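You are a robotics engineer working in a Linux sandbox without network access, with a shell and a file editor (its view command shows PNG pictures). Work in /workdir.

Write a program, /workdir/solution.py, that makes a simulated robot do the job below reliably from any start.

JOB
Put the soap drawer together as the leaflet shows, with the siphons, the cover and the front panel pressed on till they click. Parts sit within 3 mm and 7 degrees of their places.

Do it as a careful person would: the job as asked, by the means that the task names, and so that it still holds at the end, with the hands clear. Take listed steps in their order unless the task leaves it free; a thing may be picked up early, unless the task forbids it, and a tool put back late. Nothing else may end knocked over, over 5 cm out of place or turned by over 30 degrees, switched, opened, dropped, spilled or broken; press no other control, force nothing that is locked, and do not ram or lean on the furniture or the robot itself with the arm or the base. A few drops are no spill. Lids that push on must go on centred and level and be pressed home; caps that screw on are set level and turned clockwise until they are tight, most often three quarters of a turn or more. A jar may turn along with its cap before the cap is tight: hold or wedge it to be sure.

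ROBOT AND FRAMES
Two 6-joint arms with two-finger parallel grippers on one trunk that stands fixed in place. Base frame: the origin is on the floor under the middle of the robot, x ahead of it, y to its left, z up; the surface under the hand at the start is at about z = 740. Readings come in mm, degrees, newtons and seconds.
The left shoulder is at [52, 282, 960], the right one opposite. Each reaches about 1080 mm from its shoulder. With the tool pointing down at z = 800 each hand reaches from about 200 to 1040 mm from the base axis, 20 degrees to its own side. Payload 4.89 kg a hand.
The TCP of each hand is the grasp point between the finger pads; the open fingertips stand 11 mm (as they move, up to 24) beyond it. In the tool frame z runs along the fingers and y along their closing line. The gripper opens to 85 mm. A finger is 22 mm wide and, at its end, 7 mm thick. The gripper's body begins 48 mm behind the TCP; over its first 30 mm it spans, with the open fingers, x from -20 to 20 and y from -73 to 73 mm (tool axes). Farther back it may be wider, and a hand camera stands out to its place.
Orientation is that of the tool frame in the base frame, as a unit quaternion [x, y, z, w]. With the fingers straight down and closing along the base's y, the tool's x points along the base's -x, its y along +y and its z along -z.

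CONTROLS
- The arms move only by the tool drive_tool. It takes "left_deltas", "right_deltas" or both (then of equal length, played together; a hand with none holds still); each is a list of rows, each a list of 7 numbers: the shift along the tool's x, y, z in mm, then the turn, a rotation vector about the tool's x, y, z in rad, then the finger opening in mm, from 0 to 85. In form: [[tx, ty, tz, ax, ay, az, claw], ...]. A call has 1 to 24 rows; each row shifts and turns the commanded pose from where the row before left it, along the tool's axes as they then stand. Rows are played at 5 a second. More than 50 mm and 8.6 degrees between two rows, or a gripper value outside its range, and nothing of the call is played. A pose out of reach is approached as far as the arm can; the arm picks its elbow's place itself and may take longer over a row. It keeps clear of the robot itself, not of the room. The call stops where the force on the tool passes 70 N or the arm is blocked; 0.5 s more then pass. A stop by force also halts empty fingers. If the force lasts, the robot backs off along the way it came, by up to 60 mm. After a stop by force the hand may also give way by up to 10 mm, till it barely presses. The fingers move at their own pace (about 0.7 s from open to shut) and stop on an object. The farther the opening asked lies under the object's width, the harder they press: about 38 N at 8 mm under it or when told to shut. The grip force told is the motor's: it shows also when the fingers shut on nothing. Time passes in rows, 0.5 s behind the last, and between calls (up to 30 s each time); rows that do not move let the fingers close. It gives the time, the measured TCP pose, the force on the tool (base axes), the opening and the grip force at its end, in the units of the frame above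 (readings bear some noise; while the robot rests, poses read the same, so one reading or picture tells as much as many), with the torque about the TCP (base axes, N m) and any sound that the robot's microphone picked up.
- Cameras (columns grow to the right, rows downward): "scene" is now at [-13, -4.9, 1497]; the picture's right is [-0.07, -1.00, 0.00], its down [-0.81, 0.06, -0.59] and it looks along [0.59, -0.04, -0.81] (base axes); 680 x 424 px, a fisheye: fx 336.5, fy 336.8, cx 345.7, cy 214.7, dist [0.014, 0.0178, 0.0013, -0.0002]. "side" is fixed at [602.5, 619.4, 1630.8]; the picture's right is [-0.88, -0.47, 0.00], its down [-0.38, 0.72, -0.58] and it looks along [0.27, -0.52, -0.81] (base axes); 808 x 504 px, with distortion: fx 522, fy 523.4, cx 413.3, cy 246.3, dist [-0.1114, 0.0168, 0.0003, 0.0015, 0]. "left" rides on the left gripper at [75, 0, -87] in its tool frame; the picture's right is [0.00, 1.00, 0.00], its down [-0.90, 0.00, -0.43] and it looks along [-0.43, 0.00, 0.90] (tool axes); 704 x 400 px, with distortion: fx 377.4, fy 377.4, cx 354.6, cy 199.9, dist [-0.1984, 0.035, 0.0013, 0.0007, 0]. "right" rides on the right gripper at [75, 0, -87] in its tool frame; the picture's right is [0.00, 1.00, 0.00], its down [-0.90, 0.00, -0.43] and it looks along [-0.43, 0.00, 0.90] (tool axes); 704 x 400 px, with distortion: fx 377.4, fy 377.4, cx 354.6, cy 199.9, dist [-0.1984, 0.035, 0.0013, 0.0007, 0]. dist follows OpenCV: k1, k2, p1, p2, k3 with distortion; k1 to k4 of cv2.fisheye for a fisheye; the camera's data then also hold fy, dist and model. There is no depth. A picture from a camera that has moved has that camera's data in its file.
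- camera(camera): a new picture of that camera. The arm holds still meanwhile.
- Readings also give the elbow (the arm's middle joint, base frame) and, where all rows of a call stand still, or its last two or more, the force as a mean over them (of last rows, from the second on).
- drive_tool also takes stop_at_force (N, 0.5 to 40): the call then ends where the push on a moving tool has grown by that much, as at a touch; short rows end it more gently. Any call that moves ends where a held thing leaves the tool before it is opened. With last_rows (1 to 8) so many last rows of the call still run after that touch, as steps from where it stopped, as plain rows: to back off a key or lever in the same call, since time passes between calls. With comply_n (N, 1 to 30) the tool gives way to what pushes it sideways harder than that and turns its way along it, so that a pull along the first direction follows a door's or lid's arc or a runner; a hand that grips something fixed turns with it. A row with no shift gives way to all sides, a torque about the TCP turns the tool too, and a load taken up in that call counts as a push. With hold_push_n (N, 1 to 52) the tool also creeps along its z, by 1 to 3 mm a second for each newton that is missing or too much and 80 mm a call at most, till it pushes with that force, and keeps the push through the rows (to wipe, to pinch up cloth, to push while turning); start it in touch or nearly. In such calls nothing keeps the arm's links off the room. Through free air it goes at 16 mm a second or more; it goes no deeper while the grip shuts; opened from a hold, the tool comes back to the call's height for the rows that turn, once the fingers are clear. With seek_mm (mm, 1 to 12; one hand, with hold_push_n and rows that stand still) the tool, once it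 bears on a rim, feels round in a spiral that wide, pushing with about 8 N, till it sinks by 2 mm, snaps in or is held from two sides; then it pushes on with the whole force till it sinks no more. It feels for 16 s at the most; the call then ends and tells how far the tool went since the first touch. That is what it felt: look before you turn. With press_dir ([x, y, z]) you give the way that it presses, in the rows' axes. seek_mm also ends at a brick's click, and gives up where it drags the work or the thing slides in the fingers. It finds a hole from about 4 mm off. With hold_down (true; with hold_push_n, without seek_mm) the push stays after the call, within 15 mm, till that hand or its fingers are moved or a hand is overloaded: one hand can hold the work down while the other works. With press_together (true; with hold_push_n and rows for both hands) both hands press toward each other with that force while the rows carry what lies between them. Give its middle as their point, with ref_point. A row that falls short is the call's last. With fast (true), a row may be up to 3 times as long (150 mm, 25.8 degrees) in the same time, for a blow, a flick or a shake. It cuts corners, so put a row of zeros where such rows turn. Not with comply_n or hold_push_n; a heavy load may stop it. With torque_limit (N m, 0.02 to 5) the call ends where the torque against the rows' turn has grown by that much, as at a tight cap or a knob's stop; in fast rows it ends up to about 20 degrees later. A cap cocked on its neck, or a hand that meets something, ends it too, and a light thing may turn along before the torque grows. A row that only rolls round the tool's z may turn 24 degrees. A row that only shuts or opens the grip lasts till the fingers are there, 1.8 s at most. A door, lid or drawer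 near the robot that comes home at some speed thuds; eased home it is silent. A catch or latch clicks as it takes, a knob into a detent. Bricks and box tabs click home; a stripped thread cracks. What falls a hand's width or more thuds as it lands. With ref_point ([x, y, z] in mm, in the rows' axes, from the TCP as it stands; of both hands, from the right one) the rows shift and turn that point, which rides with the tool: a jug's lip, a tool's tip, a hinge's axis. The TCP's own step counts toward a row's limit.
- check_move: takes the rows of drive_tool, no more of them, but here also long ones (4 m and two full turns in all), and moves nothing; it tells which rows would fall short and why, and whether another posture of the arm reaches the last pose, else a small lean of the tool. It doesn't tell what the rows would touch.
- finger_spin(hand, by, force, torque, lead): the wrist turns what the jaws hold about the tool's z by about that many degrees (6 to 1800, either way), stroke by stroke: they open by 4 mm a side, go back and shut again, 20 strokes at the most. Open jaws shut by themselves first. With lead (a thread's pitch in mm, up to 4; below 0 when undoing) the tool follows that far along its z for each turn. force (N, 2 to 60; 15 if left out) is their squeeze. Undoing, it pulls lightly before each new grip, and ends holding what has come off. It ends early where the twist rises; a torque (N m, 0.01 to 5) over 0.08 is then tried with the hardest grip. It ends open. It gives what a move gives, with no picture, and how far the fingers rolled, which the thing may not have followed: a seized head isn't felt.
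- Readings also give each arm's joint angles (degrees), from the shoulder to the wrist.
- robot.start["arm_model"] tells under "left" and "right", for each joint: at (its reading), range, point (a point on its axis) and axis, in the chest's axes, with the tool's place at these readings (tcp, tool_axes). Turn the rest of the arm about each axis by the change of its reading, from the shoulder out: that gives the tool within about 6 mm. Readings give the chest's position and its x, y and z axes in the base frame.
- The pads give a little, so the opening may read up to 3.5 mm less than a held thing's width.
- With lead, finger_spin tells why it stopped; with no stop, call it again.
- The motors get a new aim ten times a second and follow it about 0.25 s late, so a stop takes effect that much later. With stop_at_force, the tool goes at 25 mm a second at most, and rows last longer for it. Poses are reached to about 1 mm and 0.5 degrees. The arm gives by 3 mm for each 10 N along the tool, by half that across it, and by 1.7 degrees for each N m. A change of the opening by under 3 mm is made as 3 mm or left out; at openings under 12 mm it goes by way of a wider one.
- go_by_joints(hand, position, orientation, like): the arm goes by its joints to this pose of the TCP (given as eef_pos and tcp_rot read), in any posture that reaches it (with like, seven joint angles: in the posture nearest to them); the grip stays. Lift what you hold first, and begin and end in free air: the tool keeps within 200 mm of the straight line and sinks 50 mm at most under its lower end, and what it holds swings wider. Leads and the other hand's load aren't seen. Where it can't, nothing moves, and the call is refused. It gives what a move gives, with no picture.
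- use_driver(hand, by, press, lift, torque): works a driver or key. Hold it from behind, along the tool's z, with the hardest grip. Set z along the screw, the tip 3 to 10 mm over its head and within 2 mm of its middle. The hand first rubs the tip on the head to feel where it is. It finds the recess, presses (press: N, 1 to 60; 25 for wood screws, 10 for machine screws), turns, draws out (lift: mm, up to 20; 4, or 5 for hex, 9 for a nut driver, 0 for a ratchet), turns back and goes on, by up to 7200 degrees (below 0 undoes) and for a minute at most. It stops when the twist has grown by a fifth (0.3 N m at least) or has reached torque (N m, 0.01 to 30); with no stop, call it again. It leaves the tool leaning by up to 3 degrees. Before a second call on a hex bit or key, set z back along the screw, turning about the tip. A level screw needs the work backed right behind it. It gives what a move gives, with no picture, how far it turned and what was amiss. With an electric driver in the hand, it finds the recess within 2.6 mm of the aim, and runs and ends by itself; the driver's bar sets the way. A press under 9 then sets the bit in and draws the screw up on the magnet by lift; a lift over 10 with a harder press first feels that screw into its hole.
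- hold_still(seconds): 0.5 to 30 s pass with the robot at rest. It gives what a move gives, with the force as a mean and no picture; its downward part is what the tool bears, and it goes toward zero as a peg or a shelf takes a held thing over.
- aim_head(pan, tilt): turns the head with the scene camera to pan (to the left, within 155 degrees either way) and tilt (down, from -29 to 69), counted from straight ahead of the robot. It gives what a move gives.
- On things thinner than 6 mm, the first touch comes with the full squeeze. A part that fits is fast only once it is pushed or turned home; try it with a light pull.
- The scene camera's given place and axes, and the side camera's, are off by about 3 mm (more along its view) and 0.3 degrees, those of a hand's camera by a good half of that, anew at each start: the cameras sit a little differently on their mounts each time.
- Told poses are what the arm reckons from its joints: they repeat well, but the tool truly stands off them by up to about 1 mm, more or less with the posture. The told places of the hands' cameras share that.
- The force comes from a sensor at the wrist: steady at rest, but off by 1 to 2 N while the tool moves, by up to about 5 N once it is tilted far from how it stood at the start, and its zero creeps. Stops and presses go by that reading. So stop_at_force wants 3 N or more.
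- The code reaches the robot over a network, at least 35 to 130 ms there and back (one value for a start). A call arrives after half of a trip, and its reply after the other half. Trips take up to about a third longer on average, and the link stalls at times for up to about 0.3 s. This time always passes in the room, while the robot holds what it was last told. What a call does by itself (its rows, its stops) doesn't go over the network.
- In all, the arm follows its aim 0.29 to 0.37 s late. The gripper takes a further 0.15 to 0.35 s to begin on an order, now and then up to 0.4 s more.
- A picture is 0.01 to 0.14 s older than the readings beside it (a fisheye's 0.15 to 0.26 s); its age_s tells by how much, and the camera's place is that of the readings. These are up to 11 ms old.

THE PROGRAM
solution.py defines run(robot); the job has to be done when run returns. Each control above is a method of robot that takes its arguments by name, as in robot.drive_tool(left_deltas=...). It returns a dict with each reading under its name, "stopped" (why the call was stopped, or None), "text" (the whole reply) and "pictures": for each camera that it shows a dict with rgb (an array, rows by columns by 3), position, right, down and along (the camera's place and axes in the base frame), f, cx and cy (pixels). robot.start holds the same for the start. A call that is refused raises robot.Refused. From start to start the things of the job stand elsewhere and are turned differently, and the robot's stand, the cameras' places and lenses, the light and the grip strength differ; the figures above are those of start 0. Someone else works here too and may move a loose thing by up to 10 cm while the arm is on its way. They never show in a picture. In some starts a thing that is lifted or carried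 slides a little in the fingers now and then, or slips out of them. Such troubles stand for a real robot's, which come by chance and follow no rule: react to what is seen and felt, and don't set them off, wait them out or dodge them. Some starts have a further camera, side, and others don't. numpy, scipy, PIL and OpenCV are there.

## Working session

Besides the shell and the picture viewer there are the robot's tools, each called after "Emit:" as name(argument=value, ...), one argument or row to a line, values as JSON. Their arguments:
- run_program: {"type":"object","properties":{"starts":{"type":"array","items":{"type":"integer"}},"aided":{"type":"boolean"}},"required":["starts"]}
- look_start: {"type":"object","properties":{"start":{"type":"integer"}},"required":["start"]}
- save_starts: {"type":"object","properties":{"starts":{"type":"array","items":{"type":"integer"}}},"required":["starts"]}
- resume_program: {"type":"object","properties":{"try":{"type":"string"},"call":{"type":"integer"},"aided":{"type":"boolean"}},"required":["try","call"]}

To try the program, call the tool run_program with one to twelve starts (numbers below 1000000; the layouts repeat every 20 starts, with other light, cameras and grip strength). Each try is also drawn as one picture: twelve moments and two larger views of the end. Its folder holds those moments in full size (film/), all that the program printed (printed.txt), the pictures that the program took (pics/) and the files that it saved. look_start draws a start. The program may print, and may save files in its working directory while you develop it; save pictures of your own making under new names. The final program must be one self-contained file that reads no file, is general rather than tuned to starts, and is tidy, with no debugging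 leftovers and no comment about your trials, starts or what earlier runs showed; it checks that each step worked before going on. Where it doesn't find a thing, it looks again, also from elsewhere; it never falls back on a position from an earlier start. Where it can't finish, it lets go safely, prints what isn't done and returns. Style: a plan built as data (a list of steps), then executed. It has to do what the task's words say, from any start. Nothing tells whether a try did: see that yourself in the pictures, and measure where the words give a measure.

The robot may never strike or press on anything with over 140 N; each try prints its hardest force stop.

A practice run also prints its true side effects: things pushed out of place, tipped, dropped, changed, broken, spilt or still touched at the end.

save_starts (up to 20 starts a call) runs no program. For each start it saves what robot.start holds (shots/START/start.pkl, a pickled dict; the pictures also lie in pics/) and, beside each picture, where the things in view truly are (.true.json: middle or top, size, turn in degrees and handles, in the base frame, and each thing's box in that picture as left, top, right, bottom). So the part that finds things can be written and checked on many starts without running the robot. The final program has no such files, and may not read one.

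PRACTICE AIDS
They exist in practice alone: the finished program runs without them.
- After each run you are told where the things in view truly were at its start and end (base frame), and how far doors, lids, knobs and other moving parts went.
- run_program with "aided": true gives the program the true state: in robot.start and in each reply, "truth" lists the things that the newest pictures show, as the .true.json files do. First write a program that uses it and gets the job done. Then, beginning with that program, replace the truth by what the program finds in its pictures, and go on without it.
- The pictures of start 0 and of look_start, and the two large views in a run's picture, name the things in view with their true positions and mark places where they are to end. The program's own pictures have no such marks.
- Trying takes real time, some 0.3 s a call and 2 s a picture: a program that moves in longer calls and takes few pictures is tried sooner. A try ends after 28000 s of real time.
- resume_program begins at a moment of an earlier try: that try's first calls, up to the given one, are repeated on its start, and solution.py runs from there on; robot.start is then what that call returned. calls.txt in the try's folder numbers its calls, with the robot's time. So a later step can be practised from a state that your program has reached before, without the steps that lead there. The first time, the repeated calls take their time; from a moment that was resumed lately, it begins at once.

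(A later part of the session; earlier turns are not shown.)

```bash
cd /workdir; cat dev/src/50_reach.py dev/src/60_arms.py dev/src/70_planner.py
```

```text
# ----------------------------------------------------------------------------
# Where the arms reach, and the room they take
# ----------------------------------------------------------------------------

UPPER_ARM, FOREARM, SIDESTEP, WRIST, HAND = 425.0, 392.0, 134.0, 100.0, 242.0
DOWN = turn(Y, 180)


class Linkage:
    """One arm's geometry. A posture is: the heading of the arm's plane, the wrist's reach and
    height in that plane, and the three wrist angles (radians), all as for the left arm."""

    def __init__(self, base):
        self.mirror = np.diag([1.0, np.sign(base[1]), 1.0, 1.0])
        self.base = base * self.mirror.diagonal()[:3]

    @staticmethod
    def _plane(swing, pitch):
        c, s, zero = np.cos(swing), np.sin(swing), np.zeros_like(swing)
        out, side = np.stack([c, s, zero], -1), np.stack([-s, c, zero], -1)
        return out, side, out * np.cos(pitch)[..., None] - Z * np.sin(pitch)[..., None]

    def posture(self, tools):
        T = self.mirror @ tools @ self.mirror
        x, y, z = T[..., :3, 0], T[..., :3, 1], T[..., :3, 2]
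        hub = T[..., :3, 3] - HAND * z - self.base
        away = np.maximum(np.hypot(hub[..., 0], hub[..., 1]), SIDESTEP)
        swing = np.arctan2(hub[..., 1], hub[..., 0]) + np.arcsin(SIDESTEP / away)
        pitch = np.arctan2(-z[..., 0] * np.cos(swing) - z[..., 1] * np.sin(swing), -z[..., 2])
        out, side, link = self._plane(swing, pitch)
        wrist = hub - WRIST * link
        return np.stack([swing, (wrist * out).sum(-1), wrist[..., 2], pitch,
                         np.arcsin(np.clip((z * side).sum(-1), -1, 1)),
                         np.arctan2(-(y * link).sum(-1), -(x * link).sum(-1))], -1)

    def tool(self, postures):
        swing, reach, height, pitch, lean, roll = np.moveaxis(postures, -1, 0)[..., None]
        out, side, link = self._plane(swing[..., 0], pitch[..., 0])
        z = np.cross(side, link) * np.cos(lean) + side * np.sin(lean)
        x = np.cross(z, link) * np.sin(roll) - link * np.cos(roll)
        place = self.base + reach * out + height * Z - SIDESTEP * side + WRIST * link + HAND * z
        T = np.zeros(postures.shape[:-1] + (4, 4))
        T[..., :3, :], T[..., 3, 3] = np.stack([x, np.cross(z, x), z, place], -1), 1
        return self.mirror @ T @ self.mirror

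    @staticmethod
    def _bends(postures):
        reach, height = postures[..., 1], postures[..., 2]
        elbow = np.arccos(np.clip((reach ** 2 + height ** 2 - UPPER_ARM ** 2 - FOREARM ** 2)
                                  / (2 * UPPER_ARM * FOREARM), -1, 1))
        return np.arctan2(reach, height) - np.arctan2(
            FOREARM * np.sin(elbow), UPPER_ARM + FOREARM * np.cos(elbow)), elbow

    def slack(self, postures):
        """Degrees left to the nearest limit; below zero a posture is not to be used."""
        shoulder, elbow = np.degrees(self._bends(postures))
        swing, _, _, pitch, lean, roll = np.degrees(np.moveaxis(postures, -1, 0))
        return np.min([elbow - 12, 145 - elbow, 80 - np.abs(swing), shoulder + elbow - pitch + 50,
                       200 - shoulder - elbow + pitch, 72 - np.abs(lean), 173 - np.abs(roll)], axis=0)

    def balls(self, postures, gap):
        """The whole arm as balls (x, y, z, radius) in the base frame."""
        out, side, link = self._plane(postures[..., 0], postures[..., 3])
        shoulder = self._bends(postures)[0][..., None]
        tools = self.tool(postures)
        z = tools[..., :3, 2] * self.mirror.diagonal()[:3]
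        elbow = self.base + UPPER_ARM * (out * np.sin(shoulder) + Z * np.cos(shoulder))
        wrist = self.base + postures[..., 1:2] * out + postures[..., 2:3] * Z
        hub = wrist - SIDESTEP * side + WRIST * link
        rods = [(self.base - 138 * side, elbow - 138 * side, 62, 6),
                (elbow - 150 * side, elbow + 10 * side, 68, 3), (elbow, wrist, 48, 8),
                (wrist + 25 * side, wrist - SIDESTEP * side, 47, 4),
                (hub - 125 * link, hub, 47, 4), (hub - 25 * z, hub + 95 * z, 46, 4)]
        arm = np.stack([np.insert(a + (b - a) * t, 3, radius, -1)
                        for a, b, radius, n in rods for t in np.linspace(0, 1, n)], -2)
        return np.concatenate([arm * self.mirror.diagonal(), placed(tools, hand_balls(gap))], -2)
# ----------------------------------------------------------------------------
# Driving the robot
# ----------------------------------------------------------------------------

PRESSES_N = (20.0, 36.0, 52.0)
STILL = np.eye(4)


class Mishap(Exception):
    """Something went otherwise than planned."""


class Rig:
    """The robot with its latest readings."""

    def __init__(self, robot):
        self.robot, self.reading = robot, robot.start
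        self.table_hues = {}
        self.head_camera = None
        self.clicked = False
        self.arms = [Arm(self, "left"), Arm(self, "right")]

    def call(self, control, **arguments):
        try:
            reply = getattr(self.robot, control)(**arguments)
        except self.robot.Refused as refusal:
            raise Mishap(f"{control} was refused: {refusal}") from refusal
        self.reading = {**self.reading, **reply}
        self.clicked |= any(sound in str(reply.get("heard")) for sound in ("snap", "click"))
        return reply

    def picture(self, name):
        return self.call("camera", camera=name)["pictures"][name]

    def view(self, name, picture, camera=None):
        """The first picture of each camera has to show the table as a whole."""
        view = View(picture, camera, np.vstack([arm.balls() for arm in self.arms]),
                    self.table_hues.get(name))
        self.table_hues[name] = view.table_hue
        return view

    def head_view(self):
        return self.view("scene", self.picture("scene"), self.head_camera)


@dataclass
class Load:
    thing: Thing
    pose: np.ndarray      # in the tool frame
    grasp: Grasp
    gap: float            # the opening when it was taken
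    unsure: bool = False  # it has moved in the fingers, and it is not known how


class Arm:
    def __init__(self, rig, side):
        self.rig, self.side = rig, side
        self.linkage = Linkage(np.add(rig.reading["chest position"],
                                      rig.reading["arm_model"][side]["point"][0]))
        self.aim, self.claw = self.tool, 85.0
        self.mount = self.load = None

    @property
    def tool(self):
        return pose(Rotation.from_quat(self.read("tcp_rot")).as_matrix(), self.read("eef_pos"))

    @property
    def gap(self):
        return self.read("finger_gap")

    def read(self, name):
        return self.rig.reading[f"{self.side}_{name}"]

    def balls(self):
        return self.linkage.balls(self.linkage.posture(self.tool), self.gap)

    def own_side(self, T):
        """A pose meant for the left arm, mirrored if this is the right one."""
        return self.linkage.mirror @ T @ self.linkage.mirror

    def has_lost_load(self):
        return self.load is not None and self.gap < 0.3 * (self.load.gap - 0.5)

    def view(self):
        """A new picture. The first one, with open fingers, tells how the camera is mounted."""
        picture = self.rig.picture(self.side)
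        if self.mount is None:
            pads = fit(OPEN_PADS, self.tool, [View(picture)], self.tool,
                       (2, 2, 3, 0.01, 0.01, 0.01), reaches=(20, 12, 6, 4))
            tool = pads.pose if pads.support > 0.6 else self.tool
            self.mount = inverse(tool) @ told_camera(picture)
        return self.rig.view(self.side, picture, self.tool @ self.mount)

    def move(self, *goals, step=45.0, **options):
        """Go through tool poses in straight lines, in steps of one length or of one for each
        goal. Tells whether the last one was reached."""
        marks = [self.aim]
        for goal, length in zip(goals, np.broadcast_to(step, len(goals))):
            start = marks[-1]
            d = untwist(inverse(start) @ goal)
            count = int(max(np.linalg.norm(d[:3]) / length, np.linalg.norm(d[3:]) / 8.4)) + 1
            marks += [start @ twist(d * i / count) for i in range(1, count)] + [goal]
        for first in range(0, len(marks) - 1, 23):
            stretch = marks[first:first + 24]
            self.aim = stretch[-1]
            if not self._play([inverse(a) @ b for a, b in zip(stretch, stretch[1:])], **options):
                return False
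        return True

    def go(self, *goals, **options):
        if not self.move(*goals, **options):
            raise Mishap(f"the {self.side} hand {self.rig.reading['stopped'] or 'fell short'}")

    def _play(self, legs, **options):
        """Readings scatter round the commanded pose, so they correct it a share at a time."""
        rows = [[*map(float, (*leg[:3, 3], *rotation_vector(leg), self.claw))]
                for leg in (*legs, STILL)]
        stopped = self.rig.call("drive_tool", **{f"{self.side}_deltas": rows}, **options)["stopped"]
        off = untwist(inverse(self.aim) @ self.tool)
        arrived = not stopped and np.abs(off).max() < 4
        self.aim = self.aim @ twist(0.3 * off) if arrived else self.tool
        if self.has_lost_load():
            raise Mishap(f"the {self.load.thing.name} has slipped out of the fingers")
        return arrived

    def set_fingers(self, opening):
        if self.claw != min(opening, 85.0):
            self.claw = min(opening, 85.0)
            self._play([STILL])

    def press(self):
        """Push down, harder and harder till something clicks, then ease off."""
        down = (-self.aim[2, :3]).tolist()
        for force in PRESSES_N:
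            if not self.rig.clicked:
                self._play([STILL] * 7, hold_push_n=force, press_dir=down)
        self._play([STILL] * 7, hold_push_n=2.0, press_dir=down)
        self.aim = self.tool
# ----------------------------------------------------------------------------
# Choosing hands, grasps and ways
# ----------------------------------------------------------------------------

PARKED = shift(500, 400, 1110) @ turn(Z, -35) @ DOWN
OTHER_ARM = Shape([(0, 660, -700, -270, 1030, 1600)], step=100)  # the room it takes when parked
STANDOFF = shift(0, 0, -50)  # from a grasp back to where the hand stops to look
LIFT = 25.0
HOVER = 8.0
REGRASP_COST = 3.0


def tilt_of(T):
    """By how many degrees tools lean from pointing down."""
    return np.degrees(np.arccos(np.clip(-T[..., 2, 2], -1, 1)))


def effort(arm, tools, gap, lift, obstacles, margin=1.0):
    """The cost of working at each tool pose: infinite out of reach, or where there is no room."""
    tilt, roll = tilt_of(tools), np.degrees(np.abs(tools[..., 2, 1]))
    steep = (tilt < 62) & (roll < 32)
    stages = np.stack([tools[steep], tools[steep] @ STANDOFF, shift(0, 0, lift) @ tools[steep]], 1)
    postures = arm.linkage.posture(stages)
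    slack = arm.linkage.slack(postures).min(1)
    usable = (slack > 0) & (np.ptp(postures[..., 5], axis=1) < 1)
    room = np.full(len(stages), -np.inf)
    room[usable] = clearance(arm.linkage.balls(postures[usable], min(gap, 85)),
                             [*obstacles, (OTHER_ARM, arm.linkage.mirror)]).min(1)
    cost = np.where(steep, (tilt / 30) ** 2 + (roll / 12) ** 2, np.inf)
    cost[steep] += (2 * np.exp(-np.abs(slack) / 8) + 0.02 * postures[:, 0, 5] ** 2
                    + np.where(room > margin, 4 * np.exp(-room / 4), np.inf))
    return cost


@dataclass
class Handling:
    """One carry: a grasp, and a place on the table to grasp anew or None for the seat."""
    arm: Arm
    grasp: Grasp
    station: np.ndarray


class Bench:
    """What is known of the table and the things on it, and the plans that follow from it."""

    def __init__(self, arms):
        self.arms = arms
        self.loose = {}
        self.fitted = []
        self.last_seen = {}
        self.table = None
        self.setbacks = 0
        self.random = np.random.default_rng(0)

    def seat(self, part):
        return self.loose[DRAWER] @ part.seat.pose

    def places(self):
        return {**self.loose, **{part: self.seat(part) for part in self.fitted}}

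    def obstacles(self, *but):
        return [(thing.shape, T) for thing, T in self.places().items() if thing not in but]

    def at_seat(self, part):
        """Whether a loose part stands in its seat, though perhaps not all the way down."""
        seat, here = self.seat(part), self.loose[part]
        off = carry(here, part.shape.middle) - carry(seat, part.shape.middle)
        turns = Rotation.from_matrix((inverse(seat) @ here @ part.twins)[:, :3, :3]).magnitude()
        return np.hypot(*off[:2]) < 4.5 and off[2] < 25 and np.degrees(turns.min()) < 10

    def varied(self, costs):
        """After setbacks the costs are shaken, so that the next attempt goes another way."""
        return costs + 0.8 * self.setbacks * self.random.random(costs.shape)

    def lift(self, part, T):
        """How high a part has to be raised from a pose to come clear of everything."""
        heights = np.arange(0, 80, 3)
        balls = as_balls(part, T) + heights[:, None, None] * [0, 0, 1, 0]
        return max(heights[clearance(balls, self.obstacles(part)) < 10].max(initial=0) + 3, 12)

    def bareness(self, points, *but):
        """How far points are, on the level, from the nearest thing or the table's rim."""
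        inland = np.float32(ndimage.distance_transform_edt(np.pad(self.table, 1))[1:-1, 1:-1])
        points = points * [1, 1, 0] + (TABLE_Z + 10) * Z
        return np.min([sample(inland, (points - GRID[0, 0])[..., 1::-1] / CELL, 0) * CELL - 40,
                       *(shape.beyond(carry(inverse(T), points))
                         for shape, T in self.obstacles(*but))], axis=0)

    def free_spots(self, thing, point):
        """Spots with ample room for a thing: near a point, and well within reach."""
        spots = GRID[::4, ::4].reshape(-1, 3)
        cramp = 20 * np.maximum(thing.shape.radius + 60 - self.bareness(spots, thing), 0)
        return [spots[np.argmin(np.linalg.norm(spots[:, :2] - near, axis=1) + cramp)]
                for near in (point[:2], (620, 220), (620, -220), (560, 0))]

    def stations(self, thing, T):
        """Poses in which a thing, now at T, can be set down and stays so."""
        return np.array([shift(spot) @ turn(Z, yaw) @ rest for spot in self.free_spots(thing, T[:3, 3])
                         for rest in thing.rests[:thing.safe_rests] for yaw in range(0, 360, 30)])

    def tipping_stations(self, thing, T):
        """Poses in which a thing, now at T, can be let go on the table to settle by itself,
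        and their costs: the more nearly upright, the better."""
        tips = [UPRIGHT] + [twist(np.append(0 * Z, self.random.normal(0, 55, 3))) for _ in range(60)]
        stands = [resting(thing.shape, tip @ pose(T[:3, :3], 0)) for tip in tips]
        poses = np.array([shift(spot) @ turn(Z, yaw) @ stands for yaw in range(0, 360, 90)
                          for spot in self.free_spots(thing, T[:3, 3])]).reshape(-1, 4, 4)
        return poses, 30 + 10 * np.arccos(np.clip(poses[:, 2, :3] @ thing.rests[0][2, :3], -1, 1))

    def seats(self, part):
        """Where a part can be let go in its seat, and at what cost."""
        heights = np.unique(np.linspace(0, part.seat.glide, 4))
        return np.array([shift(0, 0, height) @ self.seat(part) for height in heights]), heights / 3

    def grasp_costs(self, thing, places, grasps, lift=LIFT):
        """The cost of holding a thing, by place, arm and grasp."""
        tools = places[..., None, :, :] @ np.array([grasp.pose for grasp in grasps])
        gaps = np.array([grasp.width + grasp.spare for grasp in grasps])
        costs = np.empty((*places.shape[:-2], len(self.arms), len(grasps)))
        for (i, arm), gap in itertools.product(enumerate(self.arms), set(gaps)):
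            costs[..., i, gaps == gap] = effort(arm, tools[..., gaps == gap, :, :], gap, lift,
                                                self.obstacles(thing))
        return costs + [grasp.cost for grasp in grasps]

    def seat_costs(self, part, grasps):
        """The cost of putting a part in, by arm and grasp: the straighter, the better."""
        seats, fares = self.seats(part)
        tilts = np.array([tilt_of(grasp.pose) for grasp in grasps])
        costs = self.grasp_costs(part, seats[:, None] @ part.twins, grasps,
                                 part.seat.entry + HOVER).min(1) + fares[:, None, None]
        return costs.min(0) + np.where(tilts < 47, (tilts / 10) ** 2, np.inf)

    def handling(self, part):
        """The first carry of the cheapest chain of carries that ends in the part's seat."""
        here, lift = self.loose[part] @ part.twins, self.lift(part, self.loose[part])
        handling = self._chain(part, [])
        if handling.grasp.cost > 25 or self.setbacks > 2:
            others = makeshift_grasps(part)
            take = self.varied(self.grasp_costs(part, here, others, lift)).min((0, 1))
            by_direction = {(others[k].width, *others[k].pose[:3, :3].round(2).flat): others[k]
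                            for k in np.argsort(-take) if np.isfinite(take[k])}
            handling = self._chain(part, list(by_direction.values()))
        if not np.isfinite(handling.grasp.cost):
            raise Mishap(f"there is no way to take the {part.name} to its place")
        return handling

    def _chain(self, part, makeshifts):
        here, grasps = self.loose[part], [*part.grasps, *makeshifts]
        take = self.varied(self.grasp_costs(part, here @ part.twins, grasps, self.lift(part, here)))
        to_go = direct = self.seat_costs(part, grasps)
        direct[:, len(part.grasps):] = np.inf
        if (take + direct).min() > direct.min() + REGRASP_COST:
            stations = self.stations(part, here)
            held = self.grasp_costs(part, stations[:, None] @ part.twins, grasps).min(1)
            fares = REGRASP_COST + np.linalg.norm(stations[:, :3, 3] - here[:3, 3], axis=1) / 200
            for _ in range(4):
                by_station = held + ((held + to_go).min((1, 2)) + fares)[:, None, None]
                to_go = np.minimum(direct, by_station.min(0))
        if makeshifts and np.isfinite(direct.min()) and not np.isfinite((take + to_go).min()):
            stations, fares = self.tipping_stations(part, here)
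            by_station = self.grasp_costs(part, stations, grasps) + fares[:, None, None]
            to_go = by_station.min(0)
        total = take + to_go
        twin, i, k = np.unravel_index(total.argmin(), total.shape)
        grasp = replace(grasps[k], pose=part.twins[twin] @ grasps[k].pose, cost=total.min())
        return Handling(self.arms[i], grasp, None if to_go[i, k] == direct[i, k]
                        else stations[by_station[:, i, k].argmin()])

    def drawer_handling(self, parts):
        """A short pull that brings the seats within reach, or None if they are as it stands."""
        here = self.loose[DRAWER]

        def seats_cost(T):
            trial, total = Bench(self.arms), 0.0
            trial.loose, trial.fitted = {**self.loose, DRAWER: T}, self.fitted
            for part in parts:
                trial.loose.pop(part, None)
                total += min(trial.seat_costs(part, part.grasps).min(), 100)
            return total

        best, best_cost = None, seats_cost(here) - 2 * REGRASP_COST
        if best_cost < 2 * len(parts):
            return None
        take = self.varied(self.grasp_costs(DRAWER, here, DRAWER.grasps))
        for way, length, yaw in itertools.product(range(90, 271, 30), (25, 42), either_way(0, 12, 22)):
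            T = shift(length * turn(Z, way)[:3, 0]) @ here @ turn(Z, yaw)
            whole = [as_balls(DRAWER, shift(0, 0, 9) @ T),
                     as_balls(PANEL, shift(0, 0, 9) @ T @ PANEL.seat.pose)]
            if clearance(np.vstack(whole), self.obstacles(DRAWER, *self.fitted)) < 8:
                continue
            carry_costs = take + self.grasp_costs(DRAWER, T, DRAWER.grasps)
            cost = seats_cost(T) + carry_costs.min() / 2 + length / 40 + abs(yaw) / 15
            if cost < best_cost:
                i, k = np.unravel_index(carry_costs.argmin(), take.shape)
                best, best_cost = Handling(self.arms[i], DRAWER.grasps[k], T), cost
        return best

    def handiest(self, arm, places, fares, lift):
        """Of some places for an arm's load, and of their twins, the cheapest to get to."""
        load = arm.load
        places = places[:, None] @ load.thing.twins
        tools = places @ inverse(load.pose)
        costs = (effort(arm, tools, arm.gap + load.grasp.spare, lift, self.obstacles(), margin=-2.5)
                 + np.linalg.norm((tools - arm.aim)[..., :3, 3], axis=-1) / 200 + fares[:, None])
        if not np.isfinite(costs.min()):
            raise Mishap(f"the {load.thing.name} does not sit in the fingers so that it can be placed")
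        return places.reshape(-1, 4, 4)[costs.argmin()]

    def pusher(self, part):
        """An arm, and the tool pose at which its shut fingertips touch the seated part's top."""
        top = carry(self.seat(part), part.shape.points.max(0) * Z)
        tools = (self.seat(part) @ part.twins[:, None]
                 @ [grasp.pose for grasp in part.grasps]).reshape(-1, 4, 4)
        lowest_edge = np.clip(-100 * tools[:, 2, :1], -9.5, 9.5)
        tools[:, :3, 3] = top - lowest_edge * tools[:, :3, 0] - fingertip(0) * tools[:, :3, 2]
        costs = np.array([effort(arm, tools, 0, LIFT, self.obstacles(part)) + tilt_of(tools) / 4
                          + np.linalg.norm((tools - arm.aim) / [1, 1, 1, 50], axis=(1, 2))
                          for arm in self.arms])
        if not np.isfinite(costs.min()):
            raise Mishap(f"the top of the {part.name} is out of reach")
        i, k = np.unravel_index(costs.argmin(), costs.shape)
        return self.arms[i], tools[k]

    def viewpoints(self, point, count=7):
        """An arm, and tool poses from which its camera sees a point closely from all sides."""
        cameras = np.array([shift(point) @ turn(Z, side) @ turn(Y, 180 + slant) @ turn(Z, roll)
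                            @ shift(0, 0, -240) for slant in (3, 14, 25, 36)
                            for side in range(0, 360, 30) for roll in range(0, 360, 30)])
        choices = []
        for arm in self.arms:
            tools = cameras @ inverse(arm.mount)
            costs = self.varied(effort(arm, tools, 85, 0, self.obstacles(), margin=25))
            novelty, chosen = np.where(np.isfinite(costs), -cameras[:, 2, 2], 0), []
            while len(chosen) < count and novelty.max() > 0.15:
                chosen.append(np.argmax(novelty - costs / 60))
                novelty = np.minimum(novelty, np.linalg.norm(
                    cameras[:, :3, 2] - cameras[chosen[-1], :3, 2], axis=1))
            chosen.sort(key=lambda k: arm.linkage.posture(tools[k])[5])
            choices.append((np.isfinite(costs).sum(), arm, tools[chosen]))
        return max(choices, key=lambda choice: choice[0])[1:]

    def _tracks(self, arm, goal):
        """Lines of tool poses to a goal, the best first. A load is carried low and over bare
        table, where a fall does no harm."""
        s = np.linspace(0, 1, 48)[:, None]
        direct = arm.linkage.tool(np.linspace(*arm.linkage.posture(np.array([arm.aim, goal])), len(s)))
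        heights = np.linspace(arm.aim[2, 3], goal[2, 3], len(s))
        direct[1:-1, 2, 3] = heights.min() if arm.load else heights[1:-1]
        bends = self.random.normal(size=(2, 400, 1, 2)) * np.linspace(0, 300, 400)[:, None, None]
        tracks = np.repeat(direct[None], 400, 0)
        tracks[..., :2, 3] += 3 * s * (1 - s) * ((1 - s) * bends[0] + s * bends[1])
        tolls = 1 + 20.0 * (arm.linkage.slack(arm.linkage.posture(tracks)) < 0)
        if arm.load:
            shape = arm.load.thing.shape
            middles = (tracks @ arm.load.pose @ np.append(shape.middle, 1))[..., :3]
            tolls += np.interp(self.bareness(middles), (-15, 10, 20 + shape.radius), (8, 3, 0))
        lengths = np.linalg.norm(np.diff(tracks[..., :2, 3], axis=1), axis=-1)
        order = np.argsort((lengths * tolls[:, 1:]).sum(1))
        return tracks[[*order[np.unique(np.geomspace(1, 300, 16).astype(int) - 1)], 0]]

    def route(self, arm, goal):
        """Tool poses that lead to a goal, over the things and clear of the other arm."""
        linkage, load, obstacles = arm.linkage, arm.load, self.obstacles()
        others = np.vstack([other.balls() for other in self.arms if other is not arm])
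        carried = as_balls(load.thing, load.pose, 20 * load.unsure) if load else np.empty((0, 4))

        def body(tools):
            return np.hstack([linkage.balls(linkage.posture(tools), arm.gap), placed(tools, carried)])

        ends, tracks = np.array([arm.aim, goal]), self._tracks(arm, goal)
        end_room = clearance(body(ends), obstacles)[:, None]
        for room, track in itertools.product((18, 10) if load else (40, 15), tracks):
            tools = track.copy()
            along = lengths_along(tools * [[1], [1], [0], [1]])
            wanted = np.minimum((end_room + 0.25 * np.array([along, along[-1] - along])).min(0), room)
            low = np.arange(1, len(tools) - 1)
            for rise in np.arange(1, 25, 0.5):
                low = low[clearance(body(tools[low]), obstacles) < wanted[low] - 1]
                tools[low, 2, 3] += rise
            tools[:, 2, 3] = (tools[:, 2, 3] - 1.5 * np.abs(along - along[:, None])).max(1)
            slack, apart = linkage.slack(linkage.posture(tools)), ball_gap(body(tools), others)
            if slack.min() > min(slack[0], 0) - 4 and apart.min() > min(apart[0] - 3, 35):
                along = lengths_along(tools)
                marks = np.searchsorted(along, np.arange(0, along[-1] - 5, 20 if load else 30))
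                return [*tools[np.unique([*marks, len(tools) - 1])], goal]
        raise Mishap(f"the {arm.side} arm has no free way")
```

```bash
cd /workdir; cat dev/src/80_job.py; cat dev/build.py dev/devlog.py
```

```text
# ----------------------------------------------------------------------------
# The steps
# ----------------------------------------------------------------------------

OUTLOOKS = (shift(640, 170, 1120) @ turn(Y, 10) @ DOWN,
            shift(700, 290, 1120) @ turn(Z, -10) @ turn(Y, 4) @ DOWN)
NUDGES = ((0, 0), (0, 1), (0, -1), (1, 0), (-1, 0), (1, 1), (-1, -1), (1, -1), (-1, 1))
TOUCH_N = 6.0
CARRIES = 6
ATTEMPTS = 14


class Job:
    def __init__(self, robot):
        self.rig = Rig(robot)
        self.bench = Bench(self.rig.arms)

    # Getting about

    def travel(self, arm, goal):
        if lengths_along([arm.aim, goal])[-1] > 3:
            arm.go(*self.bench.route(arm, goal))

    def park(self, *but):
        for arm in sorted(self.rig.arms, key=lambda arm: -arm.aim[2, 3]):
            if arm not in but:
                self.travel(arm, arm.own_side(PARKED))

    # Looking

    def survey(self):
        """Find everything that is loose, in new pictures from the head and from both hands."""
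        bench = self.bench
        self.park()
        self.rig.call("aim_head", pan=0, tilt=42)
        views = [self.rig.head_view()]
        for arm in self.rig.arms:
            arm.set_fingers(85)
            for outlook in OUTLOOKS:
                elsewhere = shift(min(bench.setbacks, 3) * bench.random.uniform(-20, 20, 3) * [1, 1, 0])
                self.travel(arm, arm.own_side(elsewhere @ outlook))
                views.append(arm.view())
            self.park()
        finder = Finder(views)
        found = finder.survey(bench.loose, bench.fitted)
        if DRAWER not in found:
            raise Mishap("the drawer is nowhere to be seen")
        self.rig.head_camera = pose(views[0].axes.T, views[0].eye)
        bench.last_seen.update(bench.loose)
        bench.loose, bench.table = found, finder.table

    def examine(self, part):
        """Find a part, however it lies, from close by: where the survey showed it, where it was
        last, or in the drawer."""
        bench = self.bench
        hints = [T for T in (bench.loose.get(part), bench.last_seen.get(part), bench.seat(part))
                 if T is not None]
        others = {thing: T for thing, T in bench.places().items() if thing is not part}
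        for hint in hints:
            bench.loose[part] = hint
            point = np.append(carry(hint, part.shape.middle)[:2], TABLE_Z + 0.8 * part.shape.radius)
            arm, tools = bench.viewpoints(point)
            self.park(arm)
            views = []
            for tool in tools:
                self.travel(arm, tool)
                arm.set_fingers(85)
                views.append(arm.view())
            result = Finder(views, others).find_tumbled(part, point, hints)
            if result.shows(part):
                bench.loose[part] = result.pose
                return
        del bench.loose[part]
        raise Mishap(f"the {part.name} is nowhere to be seen")

    def glance(self):
        """Make sure by the head camera that the things are still where they were."""
        view = self.rig.head_view()
        for thing, T in self.bench.loose.items():
            if thing is not LEAFLET and bare_share(thing, T, view) > 0.2:
                raise Mishap(f"the {thing.name} has been moved")

    def locate(self, thing, view, point=None, covers=()):
        """Measure a loose thing again; tells how far it is from where it was thought to be."""
        before = self.bench.loose[thing]
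        result = fit_resting(thing, before, [view], [*covers, *self.bench.obstacles(thing)], point)
        if not result.shows(thing):
            raise Mishap(f"the {thing.name} is not where it was")
        self.bench.loose[thing] = result.pose
        return np.linalg.norm(carry(result.pose - before, thing.shape.middle))

    def locate_load(self, arm, view):
        """Measure how a thing sits in the fingers; tells whether it could be made out."""
        load, tool = arm.load, arm.tool
        result = fit_held(load.thing, tool @ load.pose, view,
                          tool @ shift(0, 0, fingertip(arm.gap) - 7))
        load.unsure = not result.shows(load.thing) or abs(arm.gap - load.gap) > 3
        if not load.unsure:
            load.pose = inverse(tool) @ result.pose
        return not load.unsure

    # Handling

    def grip(self, thing, handling):
        arm, grasp, loose = handling.arm, handling.grasp, self.bench.loose
        pads = carry(grasp.pose, 15 * Z)
        self.park(arm)
        arm.set_fingers(grasp.width + grasp.spare)
        self.travel(arm, loose[thing] @ grasp.pose @ STANDOFF)
        if self.bench.setbacks < 2:
            self.glance()
        self.locate(thing, arm.view(), pads)
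        goal = loose[thing] @ grasp.pose
        arm.go(goal @ STANDOFF @ shift(0, 0, 8))
        arm.go(goal, stop_at_force=TOUCH_N, step=5)
        if self.locate(thing, arm.view(), pads) > 4:
            raise Mishap(f"the {thing.name} has moved")
        # Closing pads centre and square a thing; they leave it only its slide and swing.
        off = untwist(inverse(arm.tool) @ loose[thing] @ grasp.pose) * [1, 0, 1, 0, 1, 0]
        arm.set_fingers(0)
        if not grasp.width - 3.5 < arm.gap < grasp.width + 2:
            arm.set_fingers(max(grasp.width, arm.gap) + grasp.spare)
            raise Mishap(f"the fingers did not close on the {thing.name}")
        arm.load = Load(thing, twist(off) @ inverse(grasp.pose), grasp, arm.gap)

    def pick(self, part, handling):
        arm, lift = handling.arm, self.bench.lift(part, self.bench.loose[part])
        self.grip(part, handling)
        del self.bench.loose[part]
        arm.go(shift(0, 0, lift) @ arm.aim, stop_at_force=2 * TOUCH_N, step=5)
        if not self.locate_load(arm, arm.view()):
            raise Mishap(f"the {part.name} has shifted in the fingers")

    def let_go(self, arm, place):
        load, arm.load = arm.load, None
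        self.bench.loose[load.thing] = place
        arm.set_fingers(arm.gap + load.grasp.spare)
        arm.go(arm.aim @ STANDOFF, step=12)

    def put_down(self, arm, stations, fares):
        load = arm.load
        place = self.bench.handiest(arm, stations, fares, LIFT)
        self.travel(arm, shift(0, 0, 12 + 20 * load.unsure) @ place @ inverse(load.pose))
        self.locate_load(arm, arm.view())
        goal = place @ inverse(load.pose)
        arm.move(shift(0, 0, 4) @ goal, shift(0, 0, -7) @ goal, stop_at_force=3.5, step=(4, 0.8))
        self.let_go(arm, place)

    def bring_over_seat(self, arm):
        """Carry a part to above its seat, following the drawer if that has been moved meanwhile.
        Gives the pose, seen from the seat, in which the part is to be let go."""
        bench, load, part = self.bench, arm.load, arm.load.thing
        height = part.seat.entry + HOVER
        for _ in range(3):
            place = bench.handiest(arm, *bench.seats(part), height)
            self.travel(arm, shift(0, 0, height) @ place @ inverse(load.pose))
            view, held = arm.view(), arm.tool @ load.pose
            covers = [(part.shape, held), *bench.obstacles(DRAWER)]
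            if fit_resting(DRAWER, bench.loose[DRAWER], [view], covers).shows(DRAWER):
                return inverse(bench.seat(part)) @ place
            others = {thing: T for thing, T in bench.loose.items() if thing is not DRAWER}
            result = Finder([view, self.rig.head_view()], {**others, part: held}).find_resting(DRAWER)
            result = fit_resting(DRAWER, result.pose, [view], covers[:1])
            if not result.shows(DRAWER):
                break
            bench.loose[DRAWER] = result.pose
        raise Mishap("the drawer is not where it was")

    def line_up(self, arm, twin):
        """The tool pose that seats the held part, from one picture of both part and drawer."""
        load, part = arm.load, arm.load.thing
        for _ in range(3):
            view = arm.view()
            if not self.locate_load(arm, view):
                raise Mishap(f"the {part.name} has shifted in the fingers")
            self.locate(DRAWER, view, carry(part.seat.pose, part.seat.mouth * Z),
                        [(part.shape, arm.tool @ load.pose)])
            goal = self.bench.seat(part) @ twin @ inverse(load.pose)
            hover = shift(0, 0, part.seat.entry + HOVER) @ goal
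            if np.linalg.norm((hover - arm.tool)[:3, 3]) < 3:
                break
            arm.go(hover, step=10)
        return goal

    def insert(self, arm):
        """Lower the held part into its seat, feeling for the way in, and let go of it there."""
        bench, part, seat = self.bench, arm.load.thing, arm.load.thing.seat
        within = self.bring_over_seat(arm)
        twin, release = pose(within[:3, :3], 0), within[2, 3]
        for nudge in NUDGES:
            goal = shift(bench.seat(part)[:3, :2] @ np.multiply(nudge, seat.play)) @ self.line_up(arm, twin)
            heights = (seat.mouth + 3, seat.mouth - 5, release if release > 1 else -6)
            arm.go(shift(0, 0, seat.entry + HOVER - 3) @ goal)
            arm.move(*(shift(0, 0, height) @ goal for height in heights), stop_at_force=TOUCH_N,
                     step=(4, 1.2, 3))
            height = arm.tool[2, 3] - goal[2, 3]
            if self.rig.clicked or height < release + min(8, 0.7 * seat.mouth):
                break
            arm.go(shift(0, 0, seat.entry + HOVER - height) @ arm.aim, step=8)
        else:
            raise Mishap(f"the {part.name} does not go in")
        if seat.clicks and not self.rig.clicked:
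            arm.press()
        self.let_go(arm, bench.seat(part))

    def carry_on(self, part):
        """Take a part to its seat, or to where it can be grasped better."""
        handling = self.bench.handling(part)
        self.pick(part, handling)
        if handling.station is None:
            self.insert(handling.arm)
        else:
            self.put_down(handling.arm, handling.station[None], np.zeros(1))
        view = handling.arm.view()
        if handling.station is None:
            self.locate(DRAWER, view)
        if not self.rig.clicked:
            self.locate(part, view)

    def push_home(self, part):
        """Press on a part's top with the shut fingertips; tells whether it is home: by its click,
        or by the height at which it is felt."""
        arm, goal = self.bench.pusher(part)
        above = shift(0, 0, LIFT + 5) @ goal
        self.park(arm)
        self.travel(arm, above)
        arm.set_fingers(0)
        touched = not arm.move(shift(0, 0, 8) @ goal, shift(0, 0, -7) @ goal, stop_at_force=TOUCH_N,
                               step=(4, 1.2))
        height = arm.tool[2, 3] - goal[2, 3]
        if touched and part.seat.clicks:
            arm.press()
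        arm.go(above, step=10)
        return self.rig.clicked if part.seat.clicks else touched and abs(height) < 3

    # Steps of the plan

    def bring_in_reach(self, *parts):
        handling = self.bench.drawer_handling(parts)
        if handling:
            arm = handling.arm
            self.grip(DRAWER, handling)
            arm.go(handling.station @ inverse(arm.load.pose), stop_at_force=3 * TOUCH_N, step=4)
            self.let_go(arm, handling.station)
            self.locate(DRAWER, arm.view())

    def assemble(self, part):
        rig, bench = self.rig, self.bench
        if not rig.clicked and (bench.setbacks or part not in bench.loose):
            self.examine(part)
            if not np.isfinite(bench.seat_costs(part, part.grasps).min()):
                self.bring_in_reach(part)
        for _ in range(CARRIES):
            if rig.clicked or (bench.at_seat(part) and self.push_home(part)):
                rig.clicked = False
                bench.loose.pop(part, None)
                bench.fitted.append(part)
                return
            self.carry_on(part)
        raise Mishap(f"the {part.name} does not get home")

    # Setbacks

    def free_hands(self):
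        """Set down what a hand holds, and draw the hands back."""
        for arm in self.rig.arms:
            load = arm.load
            if load and load.thing is DRAWER:
                self.let_go(arm, arm.tool @ load.pose)
            elif load and not arm.has_lost_load():
                self.set_aside(arm)
            else:
                if load:
                    self.bench.last_seen[load.thing], arm.load = arm.tool @ load.pose, None
                if arm.tool[2, 3] < TABLE_Z + 130:
                    arm.move(arm.aim @ STANDOFF, shift(0, 0, 50) @ arm.aim @ STANDOFF, step=15)

    def set_aside(self, arm):
        load, here = arm.load, arm.tool @ arm.load.pose
        if self.rig.clicked or not arm.move(shift(0, 0, self.bench.lift(load.thing, here)) @ arm.aim,
                                            stop_at_force=2 * TOUCH_N, step=5):
            self.let_go(arm, here)
        else:
            self.put_down(arm, *self.bench.tipping_stations(load.thing, here))

    def perform(self, title, action, arguments):
        """Do one step of the plan, starting afresh after each mishap; tells whether it is done."""
        for self.bench.setbacks in range(ATTEMPTS):
            try:
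                if self.bench.setbacks:
                    self.free_hands()
                    self.survey()
                action(self, *arguments)
                return True
            except Mishap as mishap:
                print(f"{title}: {mishap}")
        return False

    def give_up(self):
        for action in (self.free_hands, self.park):
            try:
                action()
            except Mishap as mishap:
                print(f"leave off: {mishap}")


PARTS = (FLAP, BLUE_SIPHON, YELLOW_SIPHON, COVER, PANEL)
PLAN = [
    ("look the table over", Job.survey, ()),
    ("have the drawer within reach", Job.bring_in_reach, PARTS),
    ("slide the flap down between its ribs", Job.assemble, (FLAP,)),
    ("press the blue siphon onto its post", Job.assemble, (BLUE_SIPHON,)),
    ("press the yellow siphon onto its post", Job.assemble, (YELLOW_SIPHON,)),
    ("press the cover on over the siphons", Job.assemble, (COVER,)),
    ("press the front panel down its rail", Job.assemble, (PANEL,)),
    ("take the hands away", Job.park, ()),
]


def run(robot):
    job = Job(robot)
    for number, step in enumerate(PLAN):
        if not job.perform(*step):
            job.give_up()
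            print("Not done:", "; ".join(title for title, _, _ in PLAN[number:]))
            return
    print("The soap drawer is put together.")
import glob,sys,os
os.chdir('/workdir/dev')
s='\n\n\n'.join(open(f).read().strip('\n') for f in sorted(glob.glob('src/*.py')))+'\n'
if 'final' not in sys.argv: s+=open('devlog.py').read()
for a in sys.argv[1:]:
    if a.endswith('.py'): s+=open(a).read()
compile(s,'solution.py','exec'); open('../solution.py','w').write(s); print(len(s.split('\n')),'lines')


# ---- development logging (not part of the final program) ----
import time as _time, pickle as _pickle
_LOG = open('log.txt', 'w'); _REC = []; _EX = []
np.set_printoptions(precision=1, suppress=True, linewidth=250)
def _log(*a): print(*a, file=_LOG, flush=True)
_six = untwist
_S = dict(n=0, job=None, last=None, quiet=0, truth={})
def _wrap(cls, name, after=None, before=None):
    f = getattr(cls, name)
    def g(self, *a, **k):
        if before: before(self, *a, **k)
        r = f(self, *a, **k)
        if after: after(self, r, *a, **k)
        return r
    setattr(cls, name, g)
def _call(self, r, control, **k):
    _S['n'] += 1
    for t in r.get('truth') or (): _S['truth'][t['name']] = t
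    if control != 'drive_tool': return
    h = 'left' if 'left_deltas' in k else 'right'
    extra = [l for l in r['text'].split('\n') if not l.startswith(('left_', 'right_', 'time_s', 'chest', 'head pan', 'stopped', 'left j', 'right j', 'truth'))]
    o = {a: b for a, b in k.items() if 'deltas' not in a and a != 'press_dir'}
    arm = self.arms[h == 'right']
    _log(f"  #{_S['n']} t{r['time_s']} {h[0]} rows{len(k[h + '_deltas'])}", *o.items(), r[h + '_eef_pos'], 'F', r[h + '_force'], 'gap', r[h + '_finger_gap'], 'off %.1f' % np.abs(untwist(inverse(arm.aim) @ arm.tool)).max(), (r['stopped'] or '')[:110], *[e[:200] for e in extra])
_wrap(Rig, 'call', _call)
def _view(self, v, name, *a): v.tag = (_S['n'], name); v.balls = np.vstack([a.balls() for a in self.arms])
_wrap(Rig, 'view', _view)
def _vd(v): return dict(tag=v.tag, eye=v.eye, axes=v.axes, balls=v.balls, hue=v.table_hue)
_fit0 = fit
def fit(thing, guess, views, frame, doubt, covers=(), reaches=(14, 6, 4, 4)):
    r = _fit0(thing, guess, views, frame, doubt, covers, reaches)
    if len(views) == 1:
        v = views[0]
        _log(f"    fit#{_S['n']} {thing.name} u{r.support:.2f}/{r.weakest:.2f} d", _six(inverse(frame) @ r.pose @ inverse(guess) @ frame), 'at', carry(r.pose, thing.shape.middle))
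        if hasattr(v, 'tag'):
            nm = {id(t.shape): t.name for t in THINGS}
            _REC.append(dict(**_vd(v), thing=thing.name, guess=guess, frame=frame, doubt=doubt, covers=[(nm.get(id(s)), T) for s, T in covers], reaches=reaches, pose=r.pose, support=r.support))
    return r
_bs0 = bare_share
def bare_share(t, T, v):
    r = _bs0(t, T, v)
    if r > 0: _log('  bare', t.name, '%.2f' % r)
    return r
_NM = dict(zip(THINGS, ('soap drawer leaflet', 'soap drawer', 'drawer front panel', 'siphon cover', 'slotted block', 'liquid flap', 'softener siphon', 'bleach siphon')))
def _found(kind, r, t):
    tr = _S['truth'].get(_NM[t]); m = carry(r.pose, t.shape.middle)
    _log(f'  {kind}#{_S["n"]}', t.name, f'u{r.support:.2f}/{r.weakest:.2f}', m, 'tilt %.0f' % angle_between(r.pose[:3, 2], Z), *(('err %.0f' % np.linalg.norm(m - tr['centre']), 'true', tr['centre'], tr['tilt']) if tr else ()))
_wrap(Finder, 'find_resting', lambda s, r, t: _found('find', r, t))
def _ex(s, t, point, hints): _EX.append(dict(views=[_vd(v) for v in s.views], thing=t.name, point=point, hints=hints, found={k.name: T for k, T in s.found.items()}, truth=_S['truth'].get(_NM[t])))
_wrap(Finder, 'find_tumbled', lambda s, r, t, *a: _found('TUMBLED', r, t), _ex)
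def _h(s, r, p):
    _log('HANDLING', getattr(p, 'name', 'drawer'), r and (r.arm.side, r.grasp.width, r.grasp.spare, 'lean %.0f' % tilt_of(r.grasp.pose), 'cost %.1f' % r.grasp.cost, r.station is not None and _six(r.station)))
_wrap(Bench, 'handling', _h); _wrap(Bench, 'drawer_handling', _h)
def _lu(s, r, arm, *a): _S['last'] = r; _log('  line_up goal', r[:3, 3], 'tool', arm.tool[:3, 3], 'aim', arm.aim[:3, 3])
_wrap(Job, 'line_up', _lu)
_wrap(Bench, 'pusher', lambda s, r, p: _log('  pusher', p.name, r[0].side, r[1][:3, 3], 'tilt %.0f' % tilt_of(r[1])))
_wrap(Job, 'push_home', lambda s, r, p: _log('PUSHED', p.name, r))
_wrap(Job, 'let_go', before=lambda s, arm, place: _log('  let_go', arm.load.thing.name, 'in drawer', _six(inverse(s.bench.loose[DRAWER]) @ arm.tool @ arm.load.pose) if DRAWER in s.bench.loose else ''))
_wrap(Mishap, '__init__', before=lambda s, *a: _log(f'MISHAP#{_S["n"]}', *a))
_run0 = run
def run(robot):
    t0 = _time.process_time()
    try: _run0(robot)
    finally:
        _pickle.dump(_REC, open('fits.pkl', 'wb')); _pickle.dump(_EX, open('ex.pkl', 'wb')); _log('cpu', _time.process_time() - t0)
```

```bash
cd /workdir/dev; cat t_survey.py t_grasp.py t_tumb.py e5.py; cat ed.py lg.sh; ls /tmp/tum_* 2>/dev/null
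```

```text
import sys,time; sys.argv,runs=sys.argv[:1],sys.argv[1:]
__name__='x'; exec(open('sf.py').read())
from tool_truth import truth
NM=dict(zip(THINGS,('soap drawer leaflet','soap drawer','drawer front panel','siphon cover','liquid flap','liquid flap','softener siphon','bleach siphon')))
for run in runs:
    run=run.rstrip('/').split('/')[-1]; t0=time.time()
    R=[r for r in pickle.load(open(f'../runs/{run}/fits.pkl','rb')) if r['doubt'][:2]==(3,3)][:5]; tr=truth(int(run.split('start')[1])%20)
    fd=Finder([rec_view(run,r) for r in R]); W=fd.survey({},[]); out=[]
    for th in THINGS:
        if th not in W: out.append('MISSING '+th.name); continue
        q=fit_resting(th,W[th],fd.views,[(t.shape,T) for t,T in W.items() if t is not th]); t=tr.get(NM[th]); o='%d'%(100*q.weakest)
        if th is not LEAFLET:
            e=np.linalg.norm((carry(W[th],th.shape.middle)-t['centre'])[:2]); ax=W[th][:3,2] if t['tilt']>45 else W[th][:3,0]; per=360/len(th.twins) if t['tilt']<45 else 360
            y=(np.degrees(np.arctan2(ax[1],ax[0]))-t['yaw']-180*(th.twins is ALL_ROUND)+per/2)%per-per/2; dt=angle_between(W[th][:3,2],Z)-t['tilt']
            if e>6 or abs(y)>8 or abs(dt)>8: o+=f'!{th.name} e{e:.0f} y{y:.0f} t{dt:.0f}'
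        out.append(o)
    print(run,*out,'%.0fs'%(time.time()-t0),flush=True)
import sys; A=sys.argv[1:]; __name__='x'; exec(open('t_plan.py').read()); BY={t.name:t for t in THINGS}
for f in A:
    n,T,W=pickle.load(open(f,'rb')); s=int(f.split('start')[1].split('_')[0]); rig,b=setup(s%20); p=BY[n]; b.loose={BY[k]:v for k,v in W.items()}; b.loose[p]=T; park(b); t0=time.time(); b.setbacks=1
    print(n[:4],s,'tilt %.0f'%angle_between(T[:3,2],Z),end=': ')
    if b.at_seat(p): print('AT SEAT'); continue
    try: do(b,p)
    except Mishap as e: print('FAIL',e,end='')
    print(' %.0fs'%(time.time()-t0),flush=True)
import sys,time; sys.argv,runs=sys.argv[:1],sys.argv[1:]
__name__='x'; exec(open('sf.py').read())
ims=[]
for run in runs:
    run,*only=run.rstrip('/').split('/')[-1].split(':')
    for n,e in enumerate(pickle.load(open(f'../runs/{run}/ex.pkl','rb'))):
        if only and str(n) not in only: continue
        t0=time.time(); th=BY[e['thing']]; V=[rec_view(run,r) for r in e['views']]; fd=Finder(V,{BY[k]:T for k,T in e['found'].items()})
        q=fd.find_tumbled(th,e['point'],e['hints']); m=carry(q.pose,th.shape.middle); tr=e['truth'] or dict(centre=m,tilt=0); k=int(np.argmax([t[0] for t in fd.tried]))
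        other=[t[0] for t in fd.tried if len(diverse(th,np.array([q.pose,t[1].pose]),2))==2]
        print(run[-2:],n,th.name[:4],f"u{q.support:.2f}/{q.weakest:.2f} e{np.linalg.norm(m-tr['centre']):.0f} t{angle_between(q.pose[:3,2],Z):.0f}/{tr['tilt']} k{k-len(e['hints'])} m{fd.tried[k][0]:.2f} 2nd{max(other,default=0):.2f} hits{len(fd.tried)-len(other)}/{len(fd.tried)} {time.time()-t0:.0f}s",flush=True)
        pickle.dump((e['thing'],q.pose,e['found']),open(f'/tmp/tum_{run}_{n}.pkl','wb'))
        ims.append(overlay(min(V,key=lambda v:v.axes[2,2]),[(th.shape,q.pose)],1,crop=(220,190)))
grid(ims,7,f"../v/t{runs[0].rstrip('/')[-2:]}.jpg")


def _run0(robot):
    job = Job(robot); b = job.bench; job.survey(); rng = np.random.default_rng(int(abs(b.loose[DRAWER][0, 3]) * 1000))
    for part in (FLAP, YELLOW_SIPHON, COVER if rng.random() < 0.6 else PANEL):
        try:
            for _ in range(3):
                h = b.handling(part); arm = h.arm
                if h.station is None: break
                job.carry_on(part)
            job.pick(part, h)
            up = part.seat.entry + HOVER
            r = np.array([arm.aim, *b.route(arm, shift(0, 0, up) @ b.handiest(arm, *b.seats(part), up) @ inverse(arm.load.pose))])
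            fine = np.array([p @ twist(untwist(inverse(p) @ q) * t) for p, q in zip(r, r[1:]) for t in (0, .25, .5, .75)])
            near = np.flatnonzero(DRAWER.shape.beyond((inverse(b.loose[DRAWER]) @ fine @ arm.load.pose @ np.append(part.shape.middle, 1))[:, :3] * [1, 1, 0] + 20 * Z) < (30 if part is PANEL else 8))
            k = rng.choice(near)
            arm.go(*r[1:k // 4 + 1], fine[k]); arm.set_fingers(arm.gap + 25); arm.load.gap = 1e4
        except Mishap as e: print(e)
        try:
            job.free_hands(); arm.set_fingers(85); job.examine(part)
        except Mishap as e: print(e)
        b.loose.pop(part, None)
_ft = Finder.find_tumbled
Finder.find_tumbled = lambda s, t, p, h: replace(_ft(s, t, p, h), support=1, weakest=1)
def sub(f,a,b):
    import glob
    f=glob.glob(f'/workdir/dev/src/{f}*')[0] if f[0].isdigit() else f
    s=open(f).read(); assert s.count(a)>=1,(f,a); open(f,'w').write(s.replace(a,b))
#!/bin/bash
# lg.sh run from to : log lines between call numbers
awk -v a=$2 -v b=$3 '{ if (match($0,/#[0-9]+/)) n=substr($0,RSTART+1,RLENGTH-1)+0; if (n>=a && n<=b) print }' /workdir/runs/$1/log.txt | sed -e "s/('stop_at_force', /(saf /; s/('hold_push_n', /(push /; s/: the force on the tool changed.*//; s/; the commanded.*//; s/  */ /g" | cut -c1-${4:-150}
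/tmp/tum_014_start22_0.pkl
/tmp/tum_014_start22_1.pkl
/tmp/tum_014_start22_2.pkl
/tmp/tum_015_start21_0.pkl
/tmp/tum_015_start21_1.pkl
/tmp/tum_015_start21_2.pkl
/tmp/tum_015_start23_0.pkl
/tmp/tum_015_start23_1.pkl
/tmp/tum_015_start23_2.pkl
/tmp/tum_015_start24_0.pkl
/tmp/tum_015_start24_1.pkl
/tmp/tum_015_start24_2.pkl
/tmp/tum_015_start25_0.pkl
/tmp/tum_015_start25_1.pkl
/tmp/tum_015_start25_2.pkl
/tmp/tum_015_start26_0.pkl
/tmp/tum_015_start26_1.pkl
/tmp/tum_015_start26_2.pkl
/tmp/tum_015_start27_0.pkl
/tmp/tum_015_start27_1.pkl
/tmp/tum_015_start27_2.pkl
/tmp/tum_015_start29_0.pkl
/tmp/tum_015_start29_1.pkl
/tmp/tum_015_start29_2.pkl
/tmp/tum_015_start31_0.pkl
```

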